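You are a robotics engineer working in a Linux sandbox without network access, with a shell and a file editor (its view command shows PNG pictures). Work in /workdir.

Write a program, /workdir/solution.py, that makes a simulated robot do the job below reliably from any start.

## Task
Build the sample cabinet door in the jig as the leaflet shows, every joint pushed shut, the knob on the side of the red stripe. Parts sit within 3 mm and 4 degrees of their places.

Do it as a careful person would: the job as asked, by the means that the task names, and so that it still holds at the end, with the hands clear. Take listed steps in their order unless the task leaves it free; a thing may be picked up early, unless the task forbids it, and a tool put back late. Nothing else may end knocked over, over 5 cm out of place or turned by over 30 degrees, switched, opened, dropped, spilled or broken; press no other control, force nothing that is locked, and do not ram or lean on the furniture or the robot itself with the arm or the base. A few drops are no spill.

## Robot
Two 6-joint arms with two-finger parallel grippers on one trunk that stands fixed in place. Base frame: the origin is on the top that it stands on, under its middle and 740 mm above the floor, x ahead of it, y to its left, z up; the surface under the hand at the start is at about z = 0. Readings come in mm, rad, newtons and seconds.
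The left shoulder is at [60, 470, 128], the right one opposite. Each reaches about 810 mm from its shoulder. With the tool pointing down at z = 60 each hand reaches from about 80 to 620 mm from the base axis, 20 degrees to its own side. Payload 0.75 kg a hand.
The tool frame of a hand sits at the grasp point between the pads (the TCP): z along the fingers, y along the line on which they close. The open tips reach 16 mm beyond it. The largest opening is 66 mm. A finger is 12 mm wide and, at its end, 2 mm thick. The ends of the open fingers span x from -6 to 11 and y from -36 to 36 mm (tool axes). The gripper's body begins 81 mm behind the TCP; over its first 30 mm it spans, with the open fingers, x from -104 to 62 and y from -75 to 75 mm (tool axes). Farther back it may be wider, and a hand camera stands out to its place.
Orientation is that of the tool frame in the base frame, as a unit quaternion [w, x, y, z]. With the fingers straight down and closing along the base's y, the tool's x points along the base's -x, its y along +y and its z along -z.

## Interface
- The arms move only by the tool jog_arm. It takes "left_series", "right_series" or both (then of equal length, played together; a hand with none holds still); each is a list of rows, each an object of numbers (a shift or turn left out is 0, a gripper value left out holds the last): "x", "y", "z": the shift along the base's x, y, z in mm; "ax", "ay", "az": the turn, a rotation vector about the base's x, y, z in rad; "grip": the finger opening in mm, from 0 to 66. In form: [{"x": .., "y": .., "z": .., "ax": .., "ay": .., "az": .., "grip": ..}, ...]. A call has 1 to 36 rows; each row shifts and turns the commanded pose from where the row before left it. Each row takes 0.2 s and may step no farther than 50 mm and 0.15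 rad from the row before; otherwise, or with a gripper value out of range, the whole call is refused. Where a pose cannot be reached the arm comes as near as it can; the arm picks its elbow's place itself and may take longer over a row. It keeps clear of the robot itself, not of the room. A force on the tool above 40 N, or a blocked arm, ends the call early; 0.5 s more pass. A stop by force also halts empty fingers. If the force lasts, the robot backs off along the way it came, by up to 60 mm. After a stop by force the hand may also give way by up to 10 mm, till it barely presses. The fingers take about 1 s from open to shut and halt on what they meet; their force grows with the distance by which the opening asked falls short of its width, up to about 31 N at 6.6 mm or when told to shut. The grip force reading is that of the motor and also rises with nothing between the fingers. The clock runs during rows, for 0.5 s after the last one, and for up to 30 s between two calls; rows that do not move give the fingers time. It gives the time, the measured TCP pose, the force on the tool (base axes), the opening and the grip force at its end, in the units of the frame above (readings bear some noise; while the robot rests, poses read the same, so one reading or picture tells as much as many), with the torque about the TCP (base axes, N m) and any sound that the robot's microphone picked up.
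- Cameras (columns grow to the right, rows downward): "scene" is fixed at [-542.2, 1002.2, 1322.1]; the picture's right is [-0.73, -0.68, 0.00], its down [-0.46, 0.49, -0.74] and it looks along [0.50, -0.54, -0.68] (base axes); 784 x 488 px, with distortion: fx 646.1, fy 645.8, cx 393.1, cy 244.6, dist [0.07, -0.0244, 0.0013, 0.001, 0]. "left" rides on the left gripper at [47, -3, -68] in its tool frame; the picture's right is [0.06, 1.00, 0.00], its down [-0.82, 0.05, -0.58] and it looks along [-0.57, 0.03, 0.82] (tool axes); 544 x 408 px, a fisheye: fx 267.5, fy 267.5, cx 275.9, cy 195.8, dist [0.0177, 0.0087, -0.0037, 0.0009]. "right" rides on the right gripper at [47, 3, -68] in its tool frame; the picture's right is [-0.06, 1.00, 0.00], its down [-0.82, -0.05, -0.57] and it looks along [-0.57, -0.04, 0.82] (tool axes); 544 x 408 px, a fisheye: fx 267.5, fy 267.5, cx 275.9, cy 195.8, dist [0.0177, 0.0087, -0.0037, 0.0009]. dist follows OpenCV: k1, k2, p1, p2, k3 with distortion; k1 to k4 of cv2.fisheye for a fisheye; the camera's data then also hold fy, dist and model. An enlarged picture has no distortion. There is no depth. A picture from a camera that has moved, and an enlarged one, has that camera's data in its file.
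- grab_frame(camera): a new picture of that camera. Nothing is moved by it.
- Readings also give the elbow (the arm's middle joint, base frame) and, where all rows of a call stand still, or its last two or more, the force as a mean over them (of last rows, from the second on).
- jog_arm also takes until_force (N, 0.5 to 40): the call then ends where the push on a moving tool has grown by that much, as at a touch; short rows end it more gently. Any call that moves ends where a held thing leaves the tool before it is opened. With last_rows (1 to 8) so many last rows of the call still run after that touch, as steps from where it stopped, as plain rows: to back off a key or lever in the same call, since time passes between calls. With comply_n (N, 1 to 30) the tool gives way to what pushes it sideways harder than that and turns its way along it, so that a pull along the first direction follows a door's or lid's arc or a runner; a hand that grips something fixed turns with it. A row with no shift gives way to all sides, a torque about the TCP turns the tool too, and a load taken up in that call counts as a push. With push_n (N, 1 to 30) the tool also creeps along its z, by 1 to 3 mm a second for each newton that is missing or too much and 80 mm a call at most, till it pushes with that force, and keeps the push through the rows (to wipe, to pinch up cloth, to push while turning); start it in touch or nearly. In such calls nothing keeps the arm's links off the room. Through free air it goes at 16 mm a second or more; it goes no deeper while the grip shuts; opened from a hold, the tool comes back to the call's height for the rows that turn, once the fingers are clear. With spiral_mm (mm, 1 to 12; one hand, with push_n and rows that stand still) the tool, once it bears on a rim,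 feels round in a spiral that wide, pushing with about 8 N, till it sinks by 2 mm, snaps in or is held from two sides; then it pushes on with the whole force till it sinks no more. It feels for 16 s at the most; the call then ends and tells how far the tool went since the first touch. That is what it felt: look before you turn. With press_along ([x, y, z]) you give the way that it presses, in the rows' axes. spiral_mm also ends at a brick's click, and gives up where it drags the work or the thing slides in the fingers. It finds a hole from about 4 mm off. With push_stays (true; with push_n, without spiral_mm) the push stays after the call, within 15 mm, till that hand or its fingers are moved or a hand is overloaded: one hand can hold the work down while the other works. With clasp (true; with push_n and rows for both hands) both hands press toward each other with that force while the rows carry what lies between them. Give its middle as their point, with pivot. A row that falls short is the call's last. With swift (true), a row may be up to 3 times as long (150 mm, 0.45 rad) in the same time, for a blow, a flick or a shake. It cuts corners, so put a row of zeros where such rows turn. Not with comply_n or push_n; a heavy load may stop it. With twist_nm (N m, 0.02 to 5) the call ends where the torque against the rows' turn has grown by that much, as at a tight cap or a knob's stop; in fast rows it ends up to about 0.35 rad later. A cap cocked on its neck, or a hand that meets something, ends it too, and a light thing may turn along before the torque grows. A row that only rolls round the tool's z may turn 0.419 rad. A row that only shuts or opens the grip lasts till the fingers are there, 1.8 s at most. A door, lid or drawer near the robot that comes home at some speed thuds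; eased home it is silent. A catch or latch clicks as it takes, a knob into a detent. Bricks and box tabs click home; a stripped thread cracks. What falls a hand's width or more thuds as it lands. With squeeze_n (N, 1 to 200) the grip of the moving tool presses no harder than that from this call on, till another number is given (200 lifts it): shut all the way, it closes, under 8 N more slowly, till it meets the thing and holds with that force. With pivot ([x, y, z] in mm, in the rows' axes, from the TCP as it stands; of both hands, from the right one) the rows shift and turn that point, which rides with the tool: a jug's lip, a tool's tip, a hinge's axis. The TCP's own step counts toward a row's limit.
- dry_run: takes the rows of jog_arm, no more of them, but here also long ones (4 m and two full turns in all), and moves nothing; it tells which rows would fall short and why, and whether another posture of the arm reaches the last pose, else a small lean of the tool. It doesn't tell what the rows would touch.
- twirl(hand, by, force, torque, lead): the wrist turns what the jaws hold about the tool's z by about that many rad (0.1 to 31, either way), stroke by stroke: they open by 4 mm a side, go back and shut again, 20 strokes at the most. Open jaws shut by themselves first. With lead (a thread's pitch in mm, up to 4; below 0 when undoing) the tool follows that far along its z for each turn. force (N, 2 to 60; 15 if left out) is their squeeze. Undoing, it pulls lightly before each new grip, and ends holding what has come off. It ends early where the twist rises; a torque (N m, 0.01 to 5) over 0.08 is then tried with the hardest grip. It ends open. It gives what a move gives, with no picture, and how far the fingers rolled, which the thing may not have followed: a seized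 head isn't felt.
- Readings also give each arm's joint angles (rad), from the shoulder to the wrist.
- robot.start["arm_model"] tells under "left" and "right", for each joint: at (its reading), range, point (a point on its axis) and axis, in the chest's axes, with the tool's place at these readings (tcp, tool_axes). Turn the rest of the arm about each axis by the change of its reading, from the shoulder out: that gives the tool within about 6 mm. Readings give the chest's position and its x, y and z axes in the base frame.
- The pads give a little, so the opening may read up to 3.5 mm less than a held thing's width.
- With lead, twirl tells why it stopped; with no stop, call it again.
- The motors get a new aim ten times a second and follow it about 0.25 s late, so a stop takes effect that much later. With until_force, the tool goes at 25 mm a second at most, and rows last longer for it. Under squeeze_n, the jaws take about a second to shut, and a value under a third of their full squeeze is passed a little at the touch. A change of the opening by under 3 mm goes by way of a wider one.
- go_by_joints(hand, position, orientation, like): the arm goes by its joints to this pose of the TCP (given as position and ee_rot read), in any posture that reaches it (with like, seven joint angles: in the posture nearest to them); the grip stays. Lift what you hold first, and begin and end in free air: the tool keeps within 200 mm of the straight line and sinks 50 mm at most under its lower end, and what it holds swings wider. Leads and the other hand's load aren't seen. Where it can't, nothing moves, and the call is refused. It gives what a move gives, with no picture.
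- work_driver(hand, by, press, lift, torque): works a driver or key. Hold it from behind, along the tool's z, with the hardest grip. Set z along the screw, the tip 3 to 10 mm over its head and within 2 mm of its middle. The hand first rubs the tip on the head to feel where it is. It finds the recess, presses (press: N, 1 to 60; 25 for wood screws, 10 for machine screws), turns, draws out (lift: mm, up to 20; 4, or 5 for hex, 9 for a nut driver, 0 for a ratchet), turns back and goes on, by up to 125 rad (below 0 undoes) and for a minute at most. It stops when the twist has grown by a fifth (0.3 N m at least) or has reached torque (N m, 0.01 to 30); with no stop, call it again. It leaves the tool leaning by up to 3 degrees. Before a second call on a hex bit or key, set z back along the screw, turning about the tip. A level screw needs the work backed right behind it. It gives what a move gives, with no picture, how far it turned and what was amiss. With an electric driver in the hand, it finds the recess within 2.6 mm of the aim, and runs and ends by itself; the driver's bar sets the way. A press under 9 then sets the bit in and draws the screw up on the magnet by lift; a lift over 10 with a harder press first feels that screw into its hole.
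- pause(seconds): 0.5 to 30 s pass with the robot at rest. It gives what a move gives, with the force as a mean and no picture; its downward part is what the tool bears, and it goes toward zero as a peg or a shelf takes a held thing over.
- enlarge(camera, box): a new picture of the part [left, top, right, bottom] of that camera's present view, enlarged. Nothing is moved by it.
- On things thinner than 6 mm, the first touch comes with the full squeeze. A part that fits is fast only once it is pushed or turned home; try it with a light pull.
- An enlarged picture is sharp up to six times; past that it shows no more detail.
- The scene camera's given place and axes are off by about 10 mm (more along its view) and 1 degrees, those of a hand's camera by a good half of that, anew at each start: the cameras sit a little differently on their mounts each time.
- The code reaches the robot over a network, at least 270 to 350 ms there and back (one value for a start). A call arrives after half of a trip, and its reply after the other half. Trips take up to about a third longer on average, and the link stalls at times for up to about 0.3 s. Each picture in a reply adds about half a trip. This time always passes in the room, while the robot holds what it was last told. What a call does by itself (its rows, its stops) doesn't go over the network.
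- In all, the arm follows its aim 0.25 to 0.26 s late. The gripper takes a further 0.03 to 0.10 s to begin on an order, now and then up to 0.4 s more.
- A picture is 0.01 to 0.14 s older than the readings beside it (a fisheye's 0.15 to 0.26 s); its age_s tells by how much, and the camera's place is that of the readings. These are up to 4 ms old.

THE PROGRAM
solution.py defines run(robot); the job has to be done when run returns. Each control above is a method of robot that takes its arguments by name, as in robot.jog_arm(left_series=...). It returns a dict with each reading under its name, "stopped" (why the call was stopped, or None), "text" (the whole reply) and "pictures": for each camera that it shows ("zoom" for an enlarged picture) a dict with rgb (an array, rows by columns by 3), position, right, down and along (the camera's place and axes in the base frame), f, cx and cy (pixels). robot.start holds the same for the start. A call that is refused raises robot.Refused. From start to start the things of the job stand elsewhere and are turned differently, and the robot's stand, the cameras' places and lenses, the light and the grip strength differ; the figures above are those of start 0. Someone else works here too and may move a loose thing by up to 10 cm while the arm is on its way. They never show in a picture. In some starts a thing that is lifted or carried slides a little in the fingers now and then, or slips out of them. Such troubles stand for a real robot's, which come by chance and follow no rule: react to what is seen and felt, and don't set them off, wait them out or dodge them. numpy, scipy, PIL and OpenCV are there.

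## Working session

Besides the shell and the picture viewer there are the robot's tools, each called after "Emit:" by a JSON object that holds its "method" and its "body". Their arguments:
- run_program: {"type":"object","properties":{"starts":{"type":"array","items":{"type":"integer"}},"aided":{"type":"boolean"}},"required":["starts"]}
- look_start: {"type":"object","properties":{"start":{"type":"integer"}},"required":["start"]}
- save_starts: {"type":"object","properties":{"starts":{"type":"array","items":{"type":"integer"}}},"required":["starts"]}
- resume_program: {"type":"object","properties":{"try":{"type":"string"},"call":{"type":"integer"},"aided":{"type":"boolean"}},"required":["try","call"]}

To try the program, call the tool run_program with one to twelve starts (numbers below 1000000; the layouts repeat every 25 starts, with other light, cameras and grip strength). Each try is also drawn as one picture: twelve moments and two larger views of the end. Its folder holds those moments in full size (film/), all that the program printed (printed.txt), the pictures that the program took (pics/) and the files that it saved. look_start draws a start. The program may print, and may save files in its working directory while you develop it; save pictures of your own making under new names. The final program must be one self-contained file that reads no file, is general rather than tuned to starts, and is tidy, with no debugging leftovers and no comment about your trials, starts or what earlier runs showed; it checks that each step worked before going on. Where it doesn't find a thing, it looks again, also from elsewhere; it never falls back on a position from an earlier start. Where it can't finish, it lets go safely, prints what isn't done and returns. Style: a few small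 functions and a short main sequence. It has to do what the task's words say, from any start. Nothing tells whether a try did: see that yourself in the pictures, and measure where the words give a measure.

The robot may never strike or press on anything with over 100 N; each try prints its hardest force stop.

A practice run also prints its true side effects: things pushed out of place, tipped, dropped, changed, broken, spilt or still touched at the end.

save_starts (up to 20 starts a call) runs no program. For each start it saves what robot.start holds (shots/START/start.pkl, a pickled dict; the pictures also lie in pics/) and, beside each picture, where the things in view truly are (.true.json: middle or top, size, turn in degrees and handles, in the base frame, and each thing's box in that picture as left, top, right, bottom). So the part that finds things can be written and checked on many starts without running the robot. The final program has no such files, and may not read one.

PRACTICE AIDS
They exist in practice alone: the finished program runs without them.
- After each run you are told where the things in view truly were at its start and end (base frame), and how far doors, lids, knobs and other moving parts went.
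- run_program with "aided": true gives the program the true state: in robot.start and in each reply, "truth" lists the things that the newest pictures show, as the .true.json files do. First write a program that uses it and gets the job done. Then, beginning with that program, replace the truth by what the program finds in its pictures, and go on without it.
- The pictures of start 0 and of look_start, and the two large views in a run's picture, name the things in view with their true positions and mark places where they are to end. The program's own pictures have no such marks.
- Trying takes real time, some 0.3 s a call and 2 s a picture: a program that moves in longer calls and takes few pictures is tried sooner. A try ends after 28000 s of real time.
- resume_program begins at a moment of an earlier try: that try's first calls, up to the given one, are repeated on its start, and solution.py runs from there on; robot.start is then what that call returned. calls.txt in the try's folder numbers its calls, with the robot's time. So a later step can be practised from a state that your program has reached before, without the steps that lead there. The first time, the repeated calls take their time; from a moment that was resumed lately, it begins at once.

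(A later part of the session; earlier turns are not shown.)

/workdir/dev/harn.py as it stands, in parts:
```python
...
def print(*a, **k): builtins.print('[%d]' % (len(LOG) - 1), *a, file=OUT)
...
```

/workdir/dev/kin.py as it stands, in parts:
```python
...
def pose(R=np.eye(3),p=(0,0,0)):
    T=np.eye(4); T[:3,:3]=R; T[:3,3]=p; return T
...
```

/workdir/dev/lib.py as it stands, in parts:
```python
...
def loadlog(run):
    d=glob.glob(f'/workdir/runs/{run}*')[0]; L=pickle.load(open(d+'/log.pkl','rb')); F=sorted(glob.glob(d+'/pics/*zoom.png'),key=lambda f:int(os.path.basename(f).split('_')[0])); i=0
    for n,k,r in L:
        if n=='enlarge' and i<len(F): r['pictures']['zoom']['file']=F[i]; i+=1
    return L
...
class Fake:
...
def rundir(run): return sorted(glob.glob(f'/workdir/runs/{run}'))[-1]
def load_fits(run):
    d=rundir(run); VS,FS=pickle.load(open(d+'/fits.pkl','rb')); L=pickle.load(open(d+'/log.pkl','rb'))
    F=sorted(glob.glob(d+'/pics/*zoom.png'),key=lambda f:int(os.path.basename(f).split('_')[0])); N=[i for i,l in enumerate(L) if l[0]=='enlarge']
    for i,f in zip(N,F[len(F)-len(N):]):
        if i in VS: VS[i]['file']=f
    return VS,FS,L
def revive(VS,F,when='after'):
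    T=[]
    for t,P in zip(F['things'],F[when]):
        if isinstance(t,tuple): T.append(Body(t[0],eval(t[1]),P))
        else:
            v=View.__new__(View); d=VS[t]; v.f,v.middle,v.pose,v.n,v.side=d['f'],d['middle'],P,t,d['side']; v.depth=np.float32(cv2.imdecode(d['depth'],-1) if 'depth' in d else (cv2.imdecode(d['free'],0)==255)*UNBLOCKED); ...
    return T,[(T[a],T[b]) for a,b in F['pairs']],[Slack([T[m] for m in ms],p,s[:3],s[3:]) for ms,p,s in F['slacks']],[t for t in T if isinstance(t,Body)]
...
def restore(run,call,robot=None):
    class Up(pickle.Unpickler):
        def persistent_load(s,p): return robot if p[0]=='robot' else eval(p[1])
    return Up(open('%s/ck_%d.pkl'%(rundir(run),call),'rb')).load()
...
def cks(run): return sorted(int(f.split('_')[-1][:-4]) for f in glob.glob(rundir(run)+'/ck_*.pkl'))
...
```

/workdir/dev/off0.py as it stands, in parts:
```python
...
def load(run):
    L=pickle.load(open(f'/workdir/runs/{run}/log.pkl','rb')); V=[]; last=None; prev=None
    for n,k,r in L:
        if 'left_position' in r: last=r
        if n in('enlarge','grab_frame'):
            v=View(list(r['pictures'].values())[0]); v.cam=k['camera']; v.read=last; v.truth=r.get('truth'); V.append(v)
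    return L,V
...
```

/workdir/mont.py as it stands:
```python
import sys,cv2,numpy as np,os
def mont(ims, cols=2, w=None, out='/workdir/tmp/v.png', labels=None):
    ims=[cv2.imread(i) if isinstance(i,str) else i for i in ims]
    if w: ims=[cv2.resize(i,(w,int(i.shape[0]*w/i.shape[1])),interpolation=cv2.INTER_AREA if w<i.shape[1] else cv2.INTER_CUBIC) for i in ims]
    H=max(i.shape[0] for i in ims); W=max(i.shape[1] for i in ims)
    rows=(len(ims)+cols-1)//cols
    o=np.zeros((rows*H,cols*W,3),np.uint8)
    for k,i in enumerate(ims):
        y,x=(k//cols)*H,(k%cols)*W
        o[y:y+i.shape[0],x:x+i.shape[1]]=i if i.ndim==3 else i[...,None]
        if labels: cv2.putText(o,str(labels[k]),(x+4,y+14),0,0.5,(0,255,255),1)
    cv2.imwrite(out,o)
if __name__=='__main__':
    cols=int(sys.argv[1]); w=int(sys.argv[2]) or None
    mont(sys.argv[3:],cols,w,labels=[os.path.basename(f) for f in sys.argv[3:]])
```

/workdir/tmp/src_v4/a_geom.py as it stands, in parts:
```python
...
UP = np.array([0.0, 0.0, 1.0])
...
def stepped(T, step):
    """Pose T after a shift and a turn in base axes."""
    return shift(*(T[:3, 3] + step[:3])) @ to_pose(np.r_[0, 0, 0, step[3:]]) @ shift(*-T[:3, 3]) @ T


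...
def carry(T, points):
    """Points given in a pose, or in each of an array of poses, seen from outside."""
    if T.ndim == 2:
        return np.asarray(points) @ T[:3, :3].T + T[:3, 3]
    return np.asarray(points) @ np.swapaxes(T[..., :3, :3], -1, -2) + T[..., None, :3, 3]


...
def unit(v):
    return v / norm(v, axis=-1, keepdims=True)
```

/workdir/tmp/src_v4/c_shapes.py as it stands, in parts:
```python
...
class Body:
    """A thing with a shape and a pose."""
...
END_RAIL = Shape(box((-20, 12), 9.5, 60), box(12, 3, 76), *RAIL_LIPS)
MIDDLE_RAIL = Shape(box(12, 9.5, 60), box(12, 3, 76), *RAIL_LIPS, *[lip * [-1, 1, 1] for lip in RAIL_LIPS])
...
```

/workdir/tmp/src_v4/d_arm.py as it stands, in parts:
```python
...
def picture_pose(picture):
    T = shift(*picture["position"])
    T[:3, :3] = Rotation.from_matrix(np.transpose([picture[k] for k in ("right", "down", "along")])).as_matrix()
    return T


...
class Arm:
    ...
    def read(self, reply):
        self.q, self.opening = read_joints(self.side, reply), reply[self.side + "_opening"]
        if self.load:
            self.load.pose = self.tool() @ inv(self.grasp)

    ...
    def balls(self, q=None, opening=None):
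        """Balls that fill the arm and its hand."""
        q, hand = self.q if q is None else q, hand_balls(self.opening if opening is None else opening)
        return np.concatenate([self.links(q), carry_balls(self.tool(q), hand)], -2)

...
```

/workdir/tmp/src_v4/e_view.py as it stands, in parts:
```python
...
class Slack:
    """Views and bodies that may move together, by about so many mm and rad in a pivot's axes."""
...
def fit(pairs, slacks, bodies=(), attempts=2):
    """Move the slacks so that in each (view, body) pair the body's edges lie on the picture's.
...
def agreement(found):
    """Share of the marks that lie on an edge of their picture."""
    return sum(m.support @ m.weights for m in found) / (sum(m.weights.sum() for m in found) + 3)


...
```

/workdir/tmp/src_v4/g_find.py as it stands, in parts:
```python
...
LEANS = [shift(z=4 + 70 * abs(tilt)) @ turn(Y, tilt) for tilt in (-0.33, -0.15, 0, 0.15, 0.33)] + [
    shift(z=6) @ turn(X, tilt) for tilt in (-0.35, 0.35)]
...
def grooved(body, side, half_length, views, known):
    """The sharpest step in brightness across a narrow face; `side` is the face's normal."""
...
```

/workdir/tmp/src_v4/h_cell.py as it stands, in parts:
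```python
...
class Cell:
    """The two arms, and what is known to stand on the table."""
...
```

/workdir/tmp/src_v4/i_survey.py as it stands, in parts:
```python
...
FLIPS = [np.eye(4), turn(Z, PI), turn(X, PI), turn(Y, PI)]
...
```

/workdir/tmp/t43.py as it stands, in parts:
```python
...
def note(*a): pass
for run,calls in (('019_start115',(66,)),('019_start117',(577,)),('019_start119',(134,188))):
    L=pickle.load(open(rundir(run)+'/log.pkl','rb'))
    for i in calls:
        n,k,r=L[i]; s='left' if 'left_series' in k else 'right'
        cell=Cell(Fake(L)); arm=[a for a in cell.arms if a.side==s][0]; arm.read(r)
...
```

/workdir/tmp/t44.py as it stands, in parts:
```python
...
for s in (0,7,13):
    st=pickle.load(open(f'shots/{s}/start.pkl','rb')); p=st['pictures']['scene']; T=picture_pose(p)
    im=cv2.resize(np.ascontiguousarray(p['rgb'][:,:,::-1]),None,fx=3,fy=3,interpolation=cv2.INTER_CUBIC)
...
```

View /workdir/tmp/v.png

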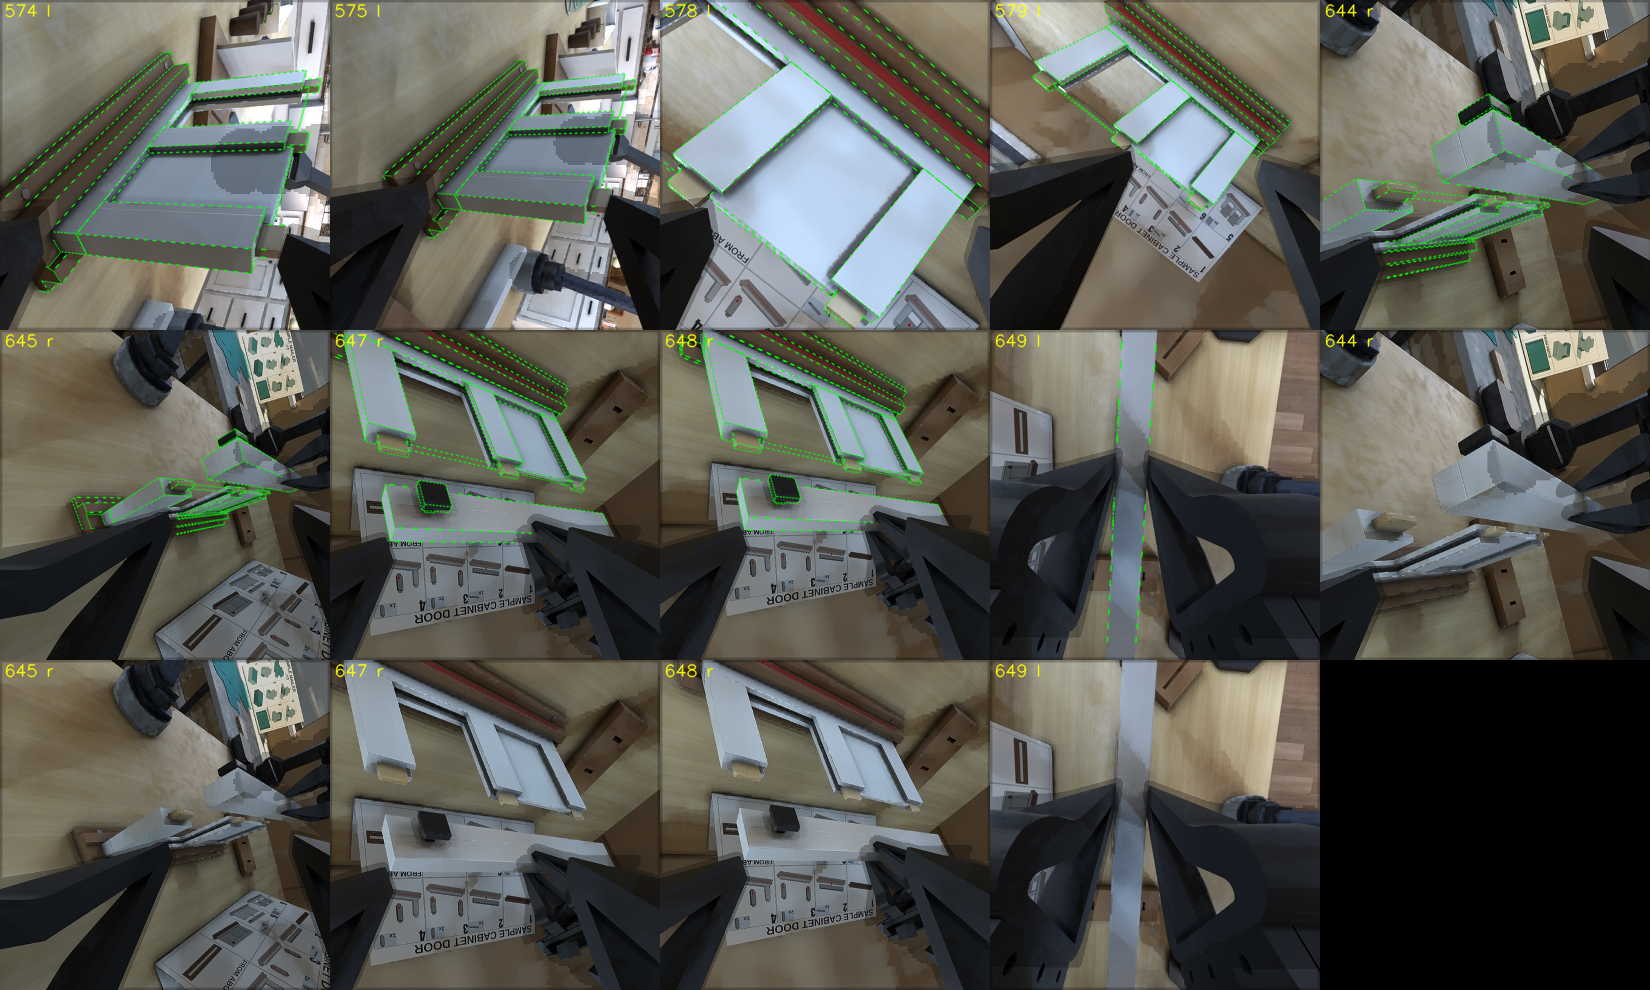

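```bash
cd /workdir
cat > tmp/t46.py <<'E'
exec(open('/workdir/dev/lib.py').read())
cv2.setNumThreads(1)
ev=lambda found:sum((m.support-0.3)@m.weights for m in found)
R=[]
for run in sys.argv[2:]:
    VS,FS,L=load_fits(run); C=cks(run); done=set()
    for F in FS[::-1]:
        if len(F['pairs'])!=1 or F['call'] in done: continue
        name,shape=F['things'][F['pairs'][0][1]]
        if 'RAIL' not in shape or 'HOLDER' in shape: continue
        done.add(F['call'])
        T,P,S,B=revive(VS,F); v,b=P[0]
        if shape=='RAIL':
            later=[c for c in C if c>=F['call']]
            if not later or later[0]>F['call']+25: continue
            ref=min(restore(run,later[0])[0].loose,key=lambda p:norm((p.pose-b.pose)[:3,3])); flat=b.pose[:3,:3]@np.rint(b.pose[Z,:3])
            if b.pose[Z,3]<13.5: b.pose=stepped(b.pose,np.r_[0,0,9.5-b.pose[Z,3],np.cross(unit(flat),UP)])
        else:
            ref=b
            if F['share']<0.42: continue
        e=carry(inv(b.pose),v.pose[:3,3]); s=np.sign(e[0]); cos=(abs(e[0])-20)/norm(e)
        if cos<0.25: continue
        lab=ref.shape is MIDDLE_RAIL or s*b.pose[:3,0]@ref.pose[:3,0]>0
        out=[]; p0=v.pose
        for sh in (MIDDLE_RAIL,END_RAIL):
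            h=Body('h',sh,b.pose@FLIPS[int(s>0)]); v.pose=p0
            f=fit([(v,h)],[Slack([v],h.pose,3,0.01)],[x for x in B if x is not b],4); out+=[ev(f),agreement(f)]
        v.pose=p0; g=grooved(b,np.array([s,0,0]),50,[v],B)
        R.append((run,F['call'],shape=='RAIL',bool(lab),cos,out[0]-out[2],out[1],out[3],g))
pickle.dump(R,open(sys.argv[1],'wb'))
E
A=$(ls runs | grep -E "^(017|019)" | grep -v -E "115|121"); (OMP_NUM_THREADS=1 python tmp/t46.py tmp/g1.pkl $(echo $A | cut -d' ' -f1-7) & OMP_NUM_THREADS=1 python tmp/t46.py tmp/g2.pkl $(echo $A | cut -d' ' -f8-); wait); cat > tmp/t47.py <<'E'
import pickle,numpy as np
np.set_printoptions(precision=2,suppress=True,linewidth=200)
R=pickle.load(open('tmp/g1.pkl','rb'))+pickle.load(open('tmp/g2.pkl','rb'))
for table in (1,0):
  for lab in (1,0):
    for lo,hi in ((.25,.5),(.5,1)):
        A=np.array([r[4:] for r in R if r[2]==table and r[3]==lab and lo<=r[4]<hi and '112' not in r[0]])
        if len(A): print('table' if table else 'hand','groove' if lab else 'plain',lo,len(A),'delta',np.percentile(A[:,1],[0,5,25,50,75,95,100]),'step',np.percentile(A[:,4],[0,5,50,95,100]))
for r in R:
    if '112' in r[0] and r[1]<230 or (r[5]<2 if r[3] else r[5]>-1): print(r[0][-3:],r[1:4],np.array(r[4:]))
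E
python tmp/t47.py | head -70
```

```text
table groove 0.25 22 delta [ 8.02  8.66 13.37 14.84 17.45 18.88 19.38] step [0.43 0.46 0.68 1.02 1.23]
table groove 0.5 50 delta [-1.85 10.95 16.22 23.93 26.72 28.6  30.82] step [0.24 0.32 0.81 1.35 1.7 ]
table plain 0.25 8 delta [-11.72 -11.67 -11.35 -10.6   -9.94  -8.75  -8.28] step [0.03 0.03 0.11 0.18 0.19]
table plain 0.5 27 delta [-19.51 -19.43 -18.63 -16.19 -12.52  -6.9   -4.01] step [0.04 0.04 0.11 0.24 0.26]
hand groove 0.25 22 delta [ 9.44 15.46 17.64 21.75 23.05 25.06 25.25] step [0.75 0.77 0.91 1.14 1.27]
hand groove 0.5 24 delta [10.94 12.57 16.57 19.76 21.45 25.4  27.6 ] step [0.83 0.89 1.31 1.8  2.  ]
hand plain 0.25 21 delta [-18.4  -17.77 -16.45 -15.19 -13.85  -9.85  -9.47] step [0.01 0.01 0.02 0.06 0.09]
hand plain 0.5 14 delta [-17.08 -16.22 -14.28 -13.25 -12.95 -12.33 -11.5 ] step [0.01 0.01 0.01 0.02 0.02]
112 (297, False, False) [0.8  6.1  0.45 0.47 0.82]
112 (295, False, False) [ 0.8  16.93  0.52  0.46  0.89]
112 (293, False, False) [0.81 8.07 0.46 0.47 0.89]
112 (289, False, False) [0.8  7.42 0.46 0.47 0.83]
112 (281, False, False) [ 0.66 11.5   0.63  0.59  1.1 ]
112 (279, False, False) [ 0.8  16.83  0.52  0.46  0.9 ]
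112 (277, False, False) [0.8  7.55 0.46 0.47 0.87]
112 (271, False, False) [ 0.8  14.73  0.51  0.47  0.89]
112 (269, False, False) [ 0.8  14.34  0.51  0.47  0.88]
112 (265, False, False) [ 0.81 15.73  0.51  0.46  0.89]
112 (253, False, False) [0.84 2.59 0.4  0.43 0.65]
112 (247, False, False) [ 0.82 17.52  0.53  0.44  1.51]
112 (245, False, False) [0.84 2.74 0.41 0.45 0.12]
112 (239, False, False) [ 0.5  12.53  0.55  0.51  0.46]
112 (229, False, False) [ 0.82 19.09  0.54  0.46  1.39]
112 (219, False, False) [ 0.81 -6.22  0.34  0.43  0.08]
112 (212, False, False) [ 0.82 22.32  0.65  0.61  1.16]
112 (191, True, True) [  0.48 -12.14   0.51   0.71   0.07]
112 (188, True, False) [ 0.76 25.88  0.64  0.58  0.95]
112 (186, True, False) [  0.61 -13.35   0.47   0.66   0.36]
112 (184, True, True) [ 0.76 25.3   0.67  0.63  0.92]
112 (181, True, True) [ 0.76 21.13  0.64  0.63  0.78]
112 (179, True, True) [ 0.75 21.48  0.65  0.64  0.79]
112 (69, True, False) [  0.6  -13.05   0.47   0.66   0.34]
112 (67, True, True) [ 0.75 24.55  0.64  0.6   0.71]
112 (64, True, False) [  0.64 -12.48   0.46   0.64   0.07]
112 (62, True, True) [ 0.63 15.6   0.69  0.68  0.65]
112 (60, True, True) [ 0.75 22.85  0.65  0.62  0.79]
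112 (57, True, True) [ 0.74 23.64  0.62  0.58  0.97]
120 (64, True, True) [ 0.72 -1.85  0.43  0.51  0.75]
```

```bash
cd /workdir && cat > tmp/t48.py <<'E'
exec(open('/workdir/dev/lib.py').read())
M=np.array([[0,0,20,45],[0,0,60,45]]+[[-0.36*(z-110),0,z,24] for z in range(100,520,30)]+[[-148,0,z,24] for z in range(520,700,30)]+[[-110,0,700,60]],float)
for run,calls in (('019_start115',(66,)),('019_start117',(577,580)),('019_start119',(134,188,192))):
    L=pickle.load(open(rundir(run)+'/log.pkl','rb'))
    for i in calls:
        n,k,r=L[i]; s='left' if 'left_series' in k else 'right'
        cell=Cell(Fake(L)); arm=[a for a in cell.arms if a.side==s][0]; arm.read(r)
        B=arm.balls(); d=norm(B[:,None,:3]-M[:,:3],axis=2)-B[:,None,3]-M[:,3]; j=np.unravel_index(d.argmin(),d.shape)
        print(run,i,'gap',d.min().round(),B[j[0]].round(),j[0],M[j[1]])
ims=[]
for s,(jx,jy) in ((0,(310,130)),(22,(260,-20)),(19,(310,-70))):
    st=pickle.load(open(f'shots/{s}/start.pkl','rb')); p=st['pictures']['scene']; T=picture_pose(p)
    im=cv2.resize(np.ascontiguousarray(p['rgb'][:,:,::-1]),None,fx=1.5,fy=1.5,interpolation=cv2.INTER_CUBIC)
    def px(P):
        l=carry(inv(T),np.array(P,float)); u,_=cv2.projectPoints(l,np.zeros(3),np.zeros(3),np.array([[p['f'],0,p['cx']],[0,p.get('fy',p['f']),p['cy']],[0,0,1]]),np.array(p['dist'],float)); return (u[:,0]*1.5).astype(int)
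    for x in (-400,-350,0,300,400,450):
        for y in (0,200,400,500,600,700):
            u=px([[jx+x,jy+y,0]])[0]; cv2.circle(im,u,2,(0,0,255),-1)
            if x in(400,-400) and y>300 or y==0: cv2.putText(im,'%d,%d'%(x,y),u+[3,0],0,.4,(255,0,0))
    ims.append(im[180:,:750])
mont(ims,3,600)
E
python tmp/t48.py
```

```text
019_start115 66 gap 1.0 [-132.  -35.  543.   14.] 28 [-148.    0.  550.   24.]
019_start117 577 gap 1.0 [-138.   32.  520.    8.] 15 [-148.    0.  520.   24.]
019_start117 580 gap 1.0 [-138.   32.  520.    8.] 15 [-148.    0.  520.   24.]
019_start119 134 gap 6.0 [-85. -56. 434.  34.] 37 [-115.2    0.   430.    24. ]
019_start119 188 gap 2.0 [-120.  -10.  273.   34.] 37 [-61.2   0.  280.   24. ]
019_start119 192 gap 1.0 [-120.  -11.  277.   34.] 37 [-72.   0. 310.  24.]
```

View /workdir/tmp/v.png

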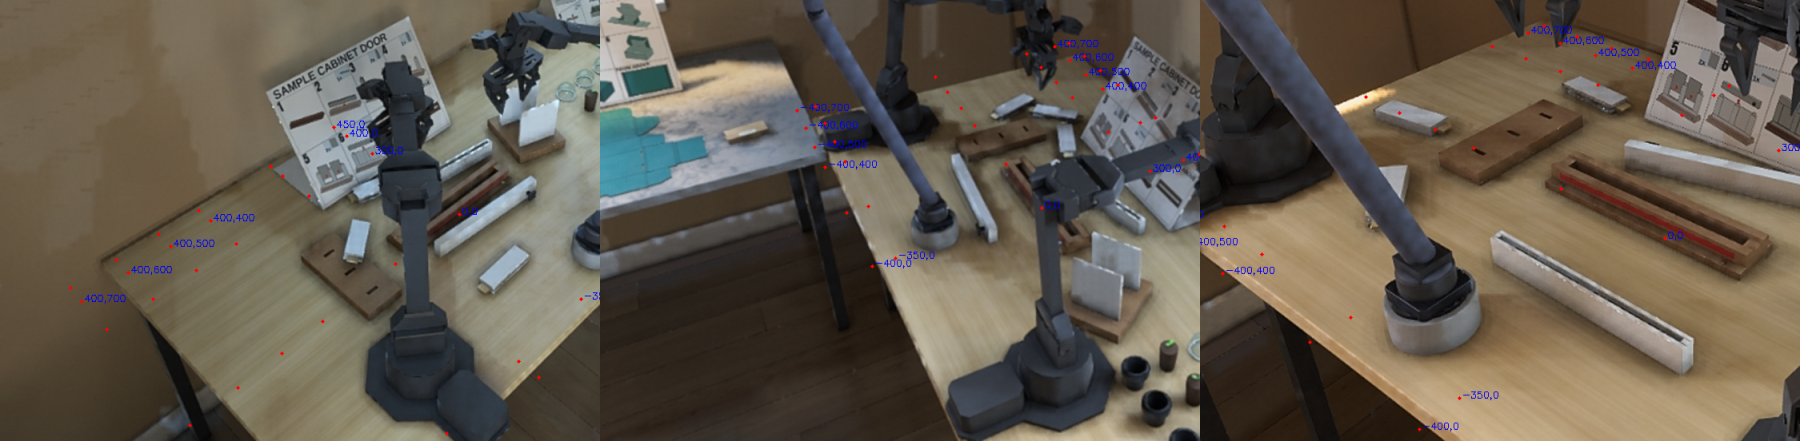

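```bash
cd /workdir && cat > tmp/t49.py <<'E'
exec(open('/workdir/dev/lib.py').read())
s=22; st=pickle.load(open(f'shots/{s}/start.pkl','rb')); p=st['pictures']['scene']; T=picture_pose(p)
im=cv2.resize(np.uint8(255*(p['rgb'][:,:,::-1]/255)**.6),None,fx=1.6,fy=1.6,interpolation=cv2.INTER_CUBIC)
def px(P):
    l=carry(inv(T),np.array(P,float)); u,_=cv2.projectPoints(l,np.zeros(3),np.zeros(3),np.array([[p['f'],0,p['cx']],[0,p.get('fy',p['f']),p['cy']],[0,0,1]]),np.array(p['dist'],float)); return (u[:,0]*1.6).astype(int)
for y in (600,800,1000,1200,1400):
    u=px([[x,y-20,-740] for x in range(-700,200,100)]); cv2.polylines(im,[u],False,(0,0,255),1); cv2.putText(im,str(y),u[4],0,.5,(255,255,0))
cv2.imwrite('tmp/v.png',im)
E
python tmp/t49.py
```

```text
(no output)
```

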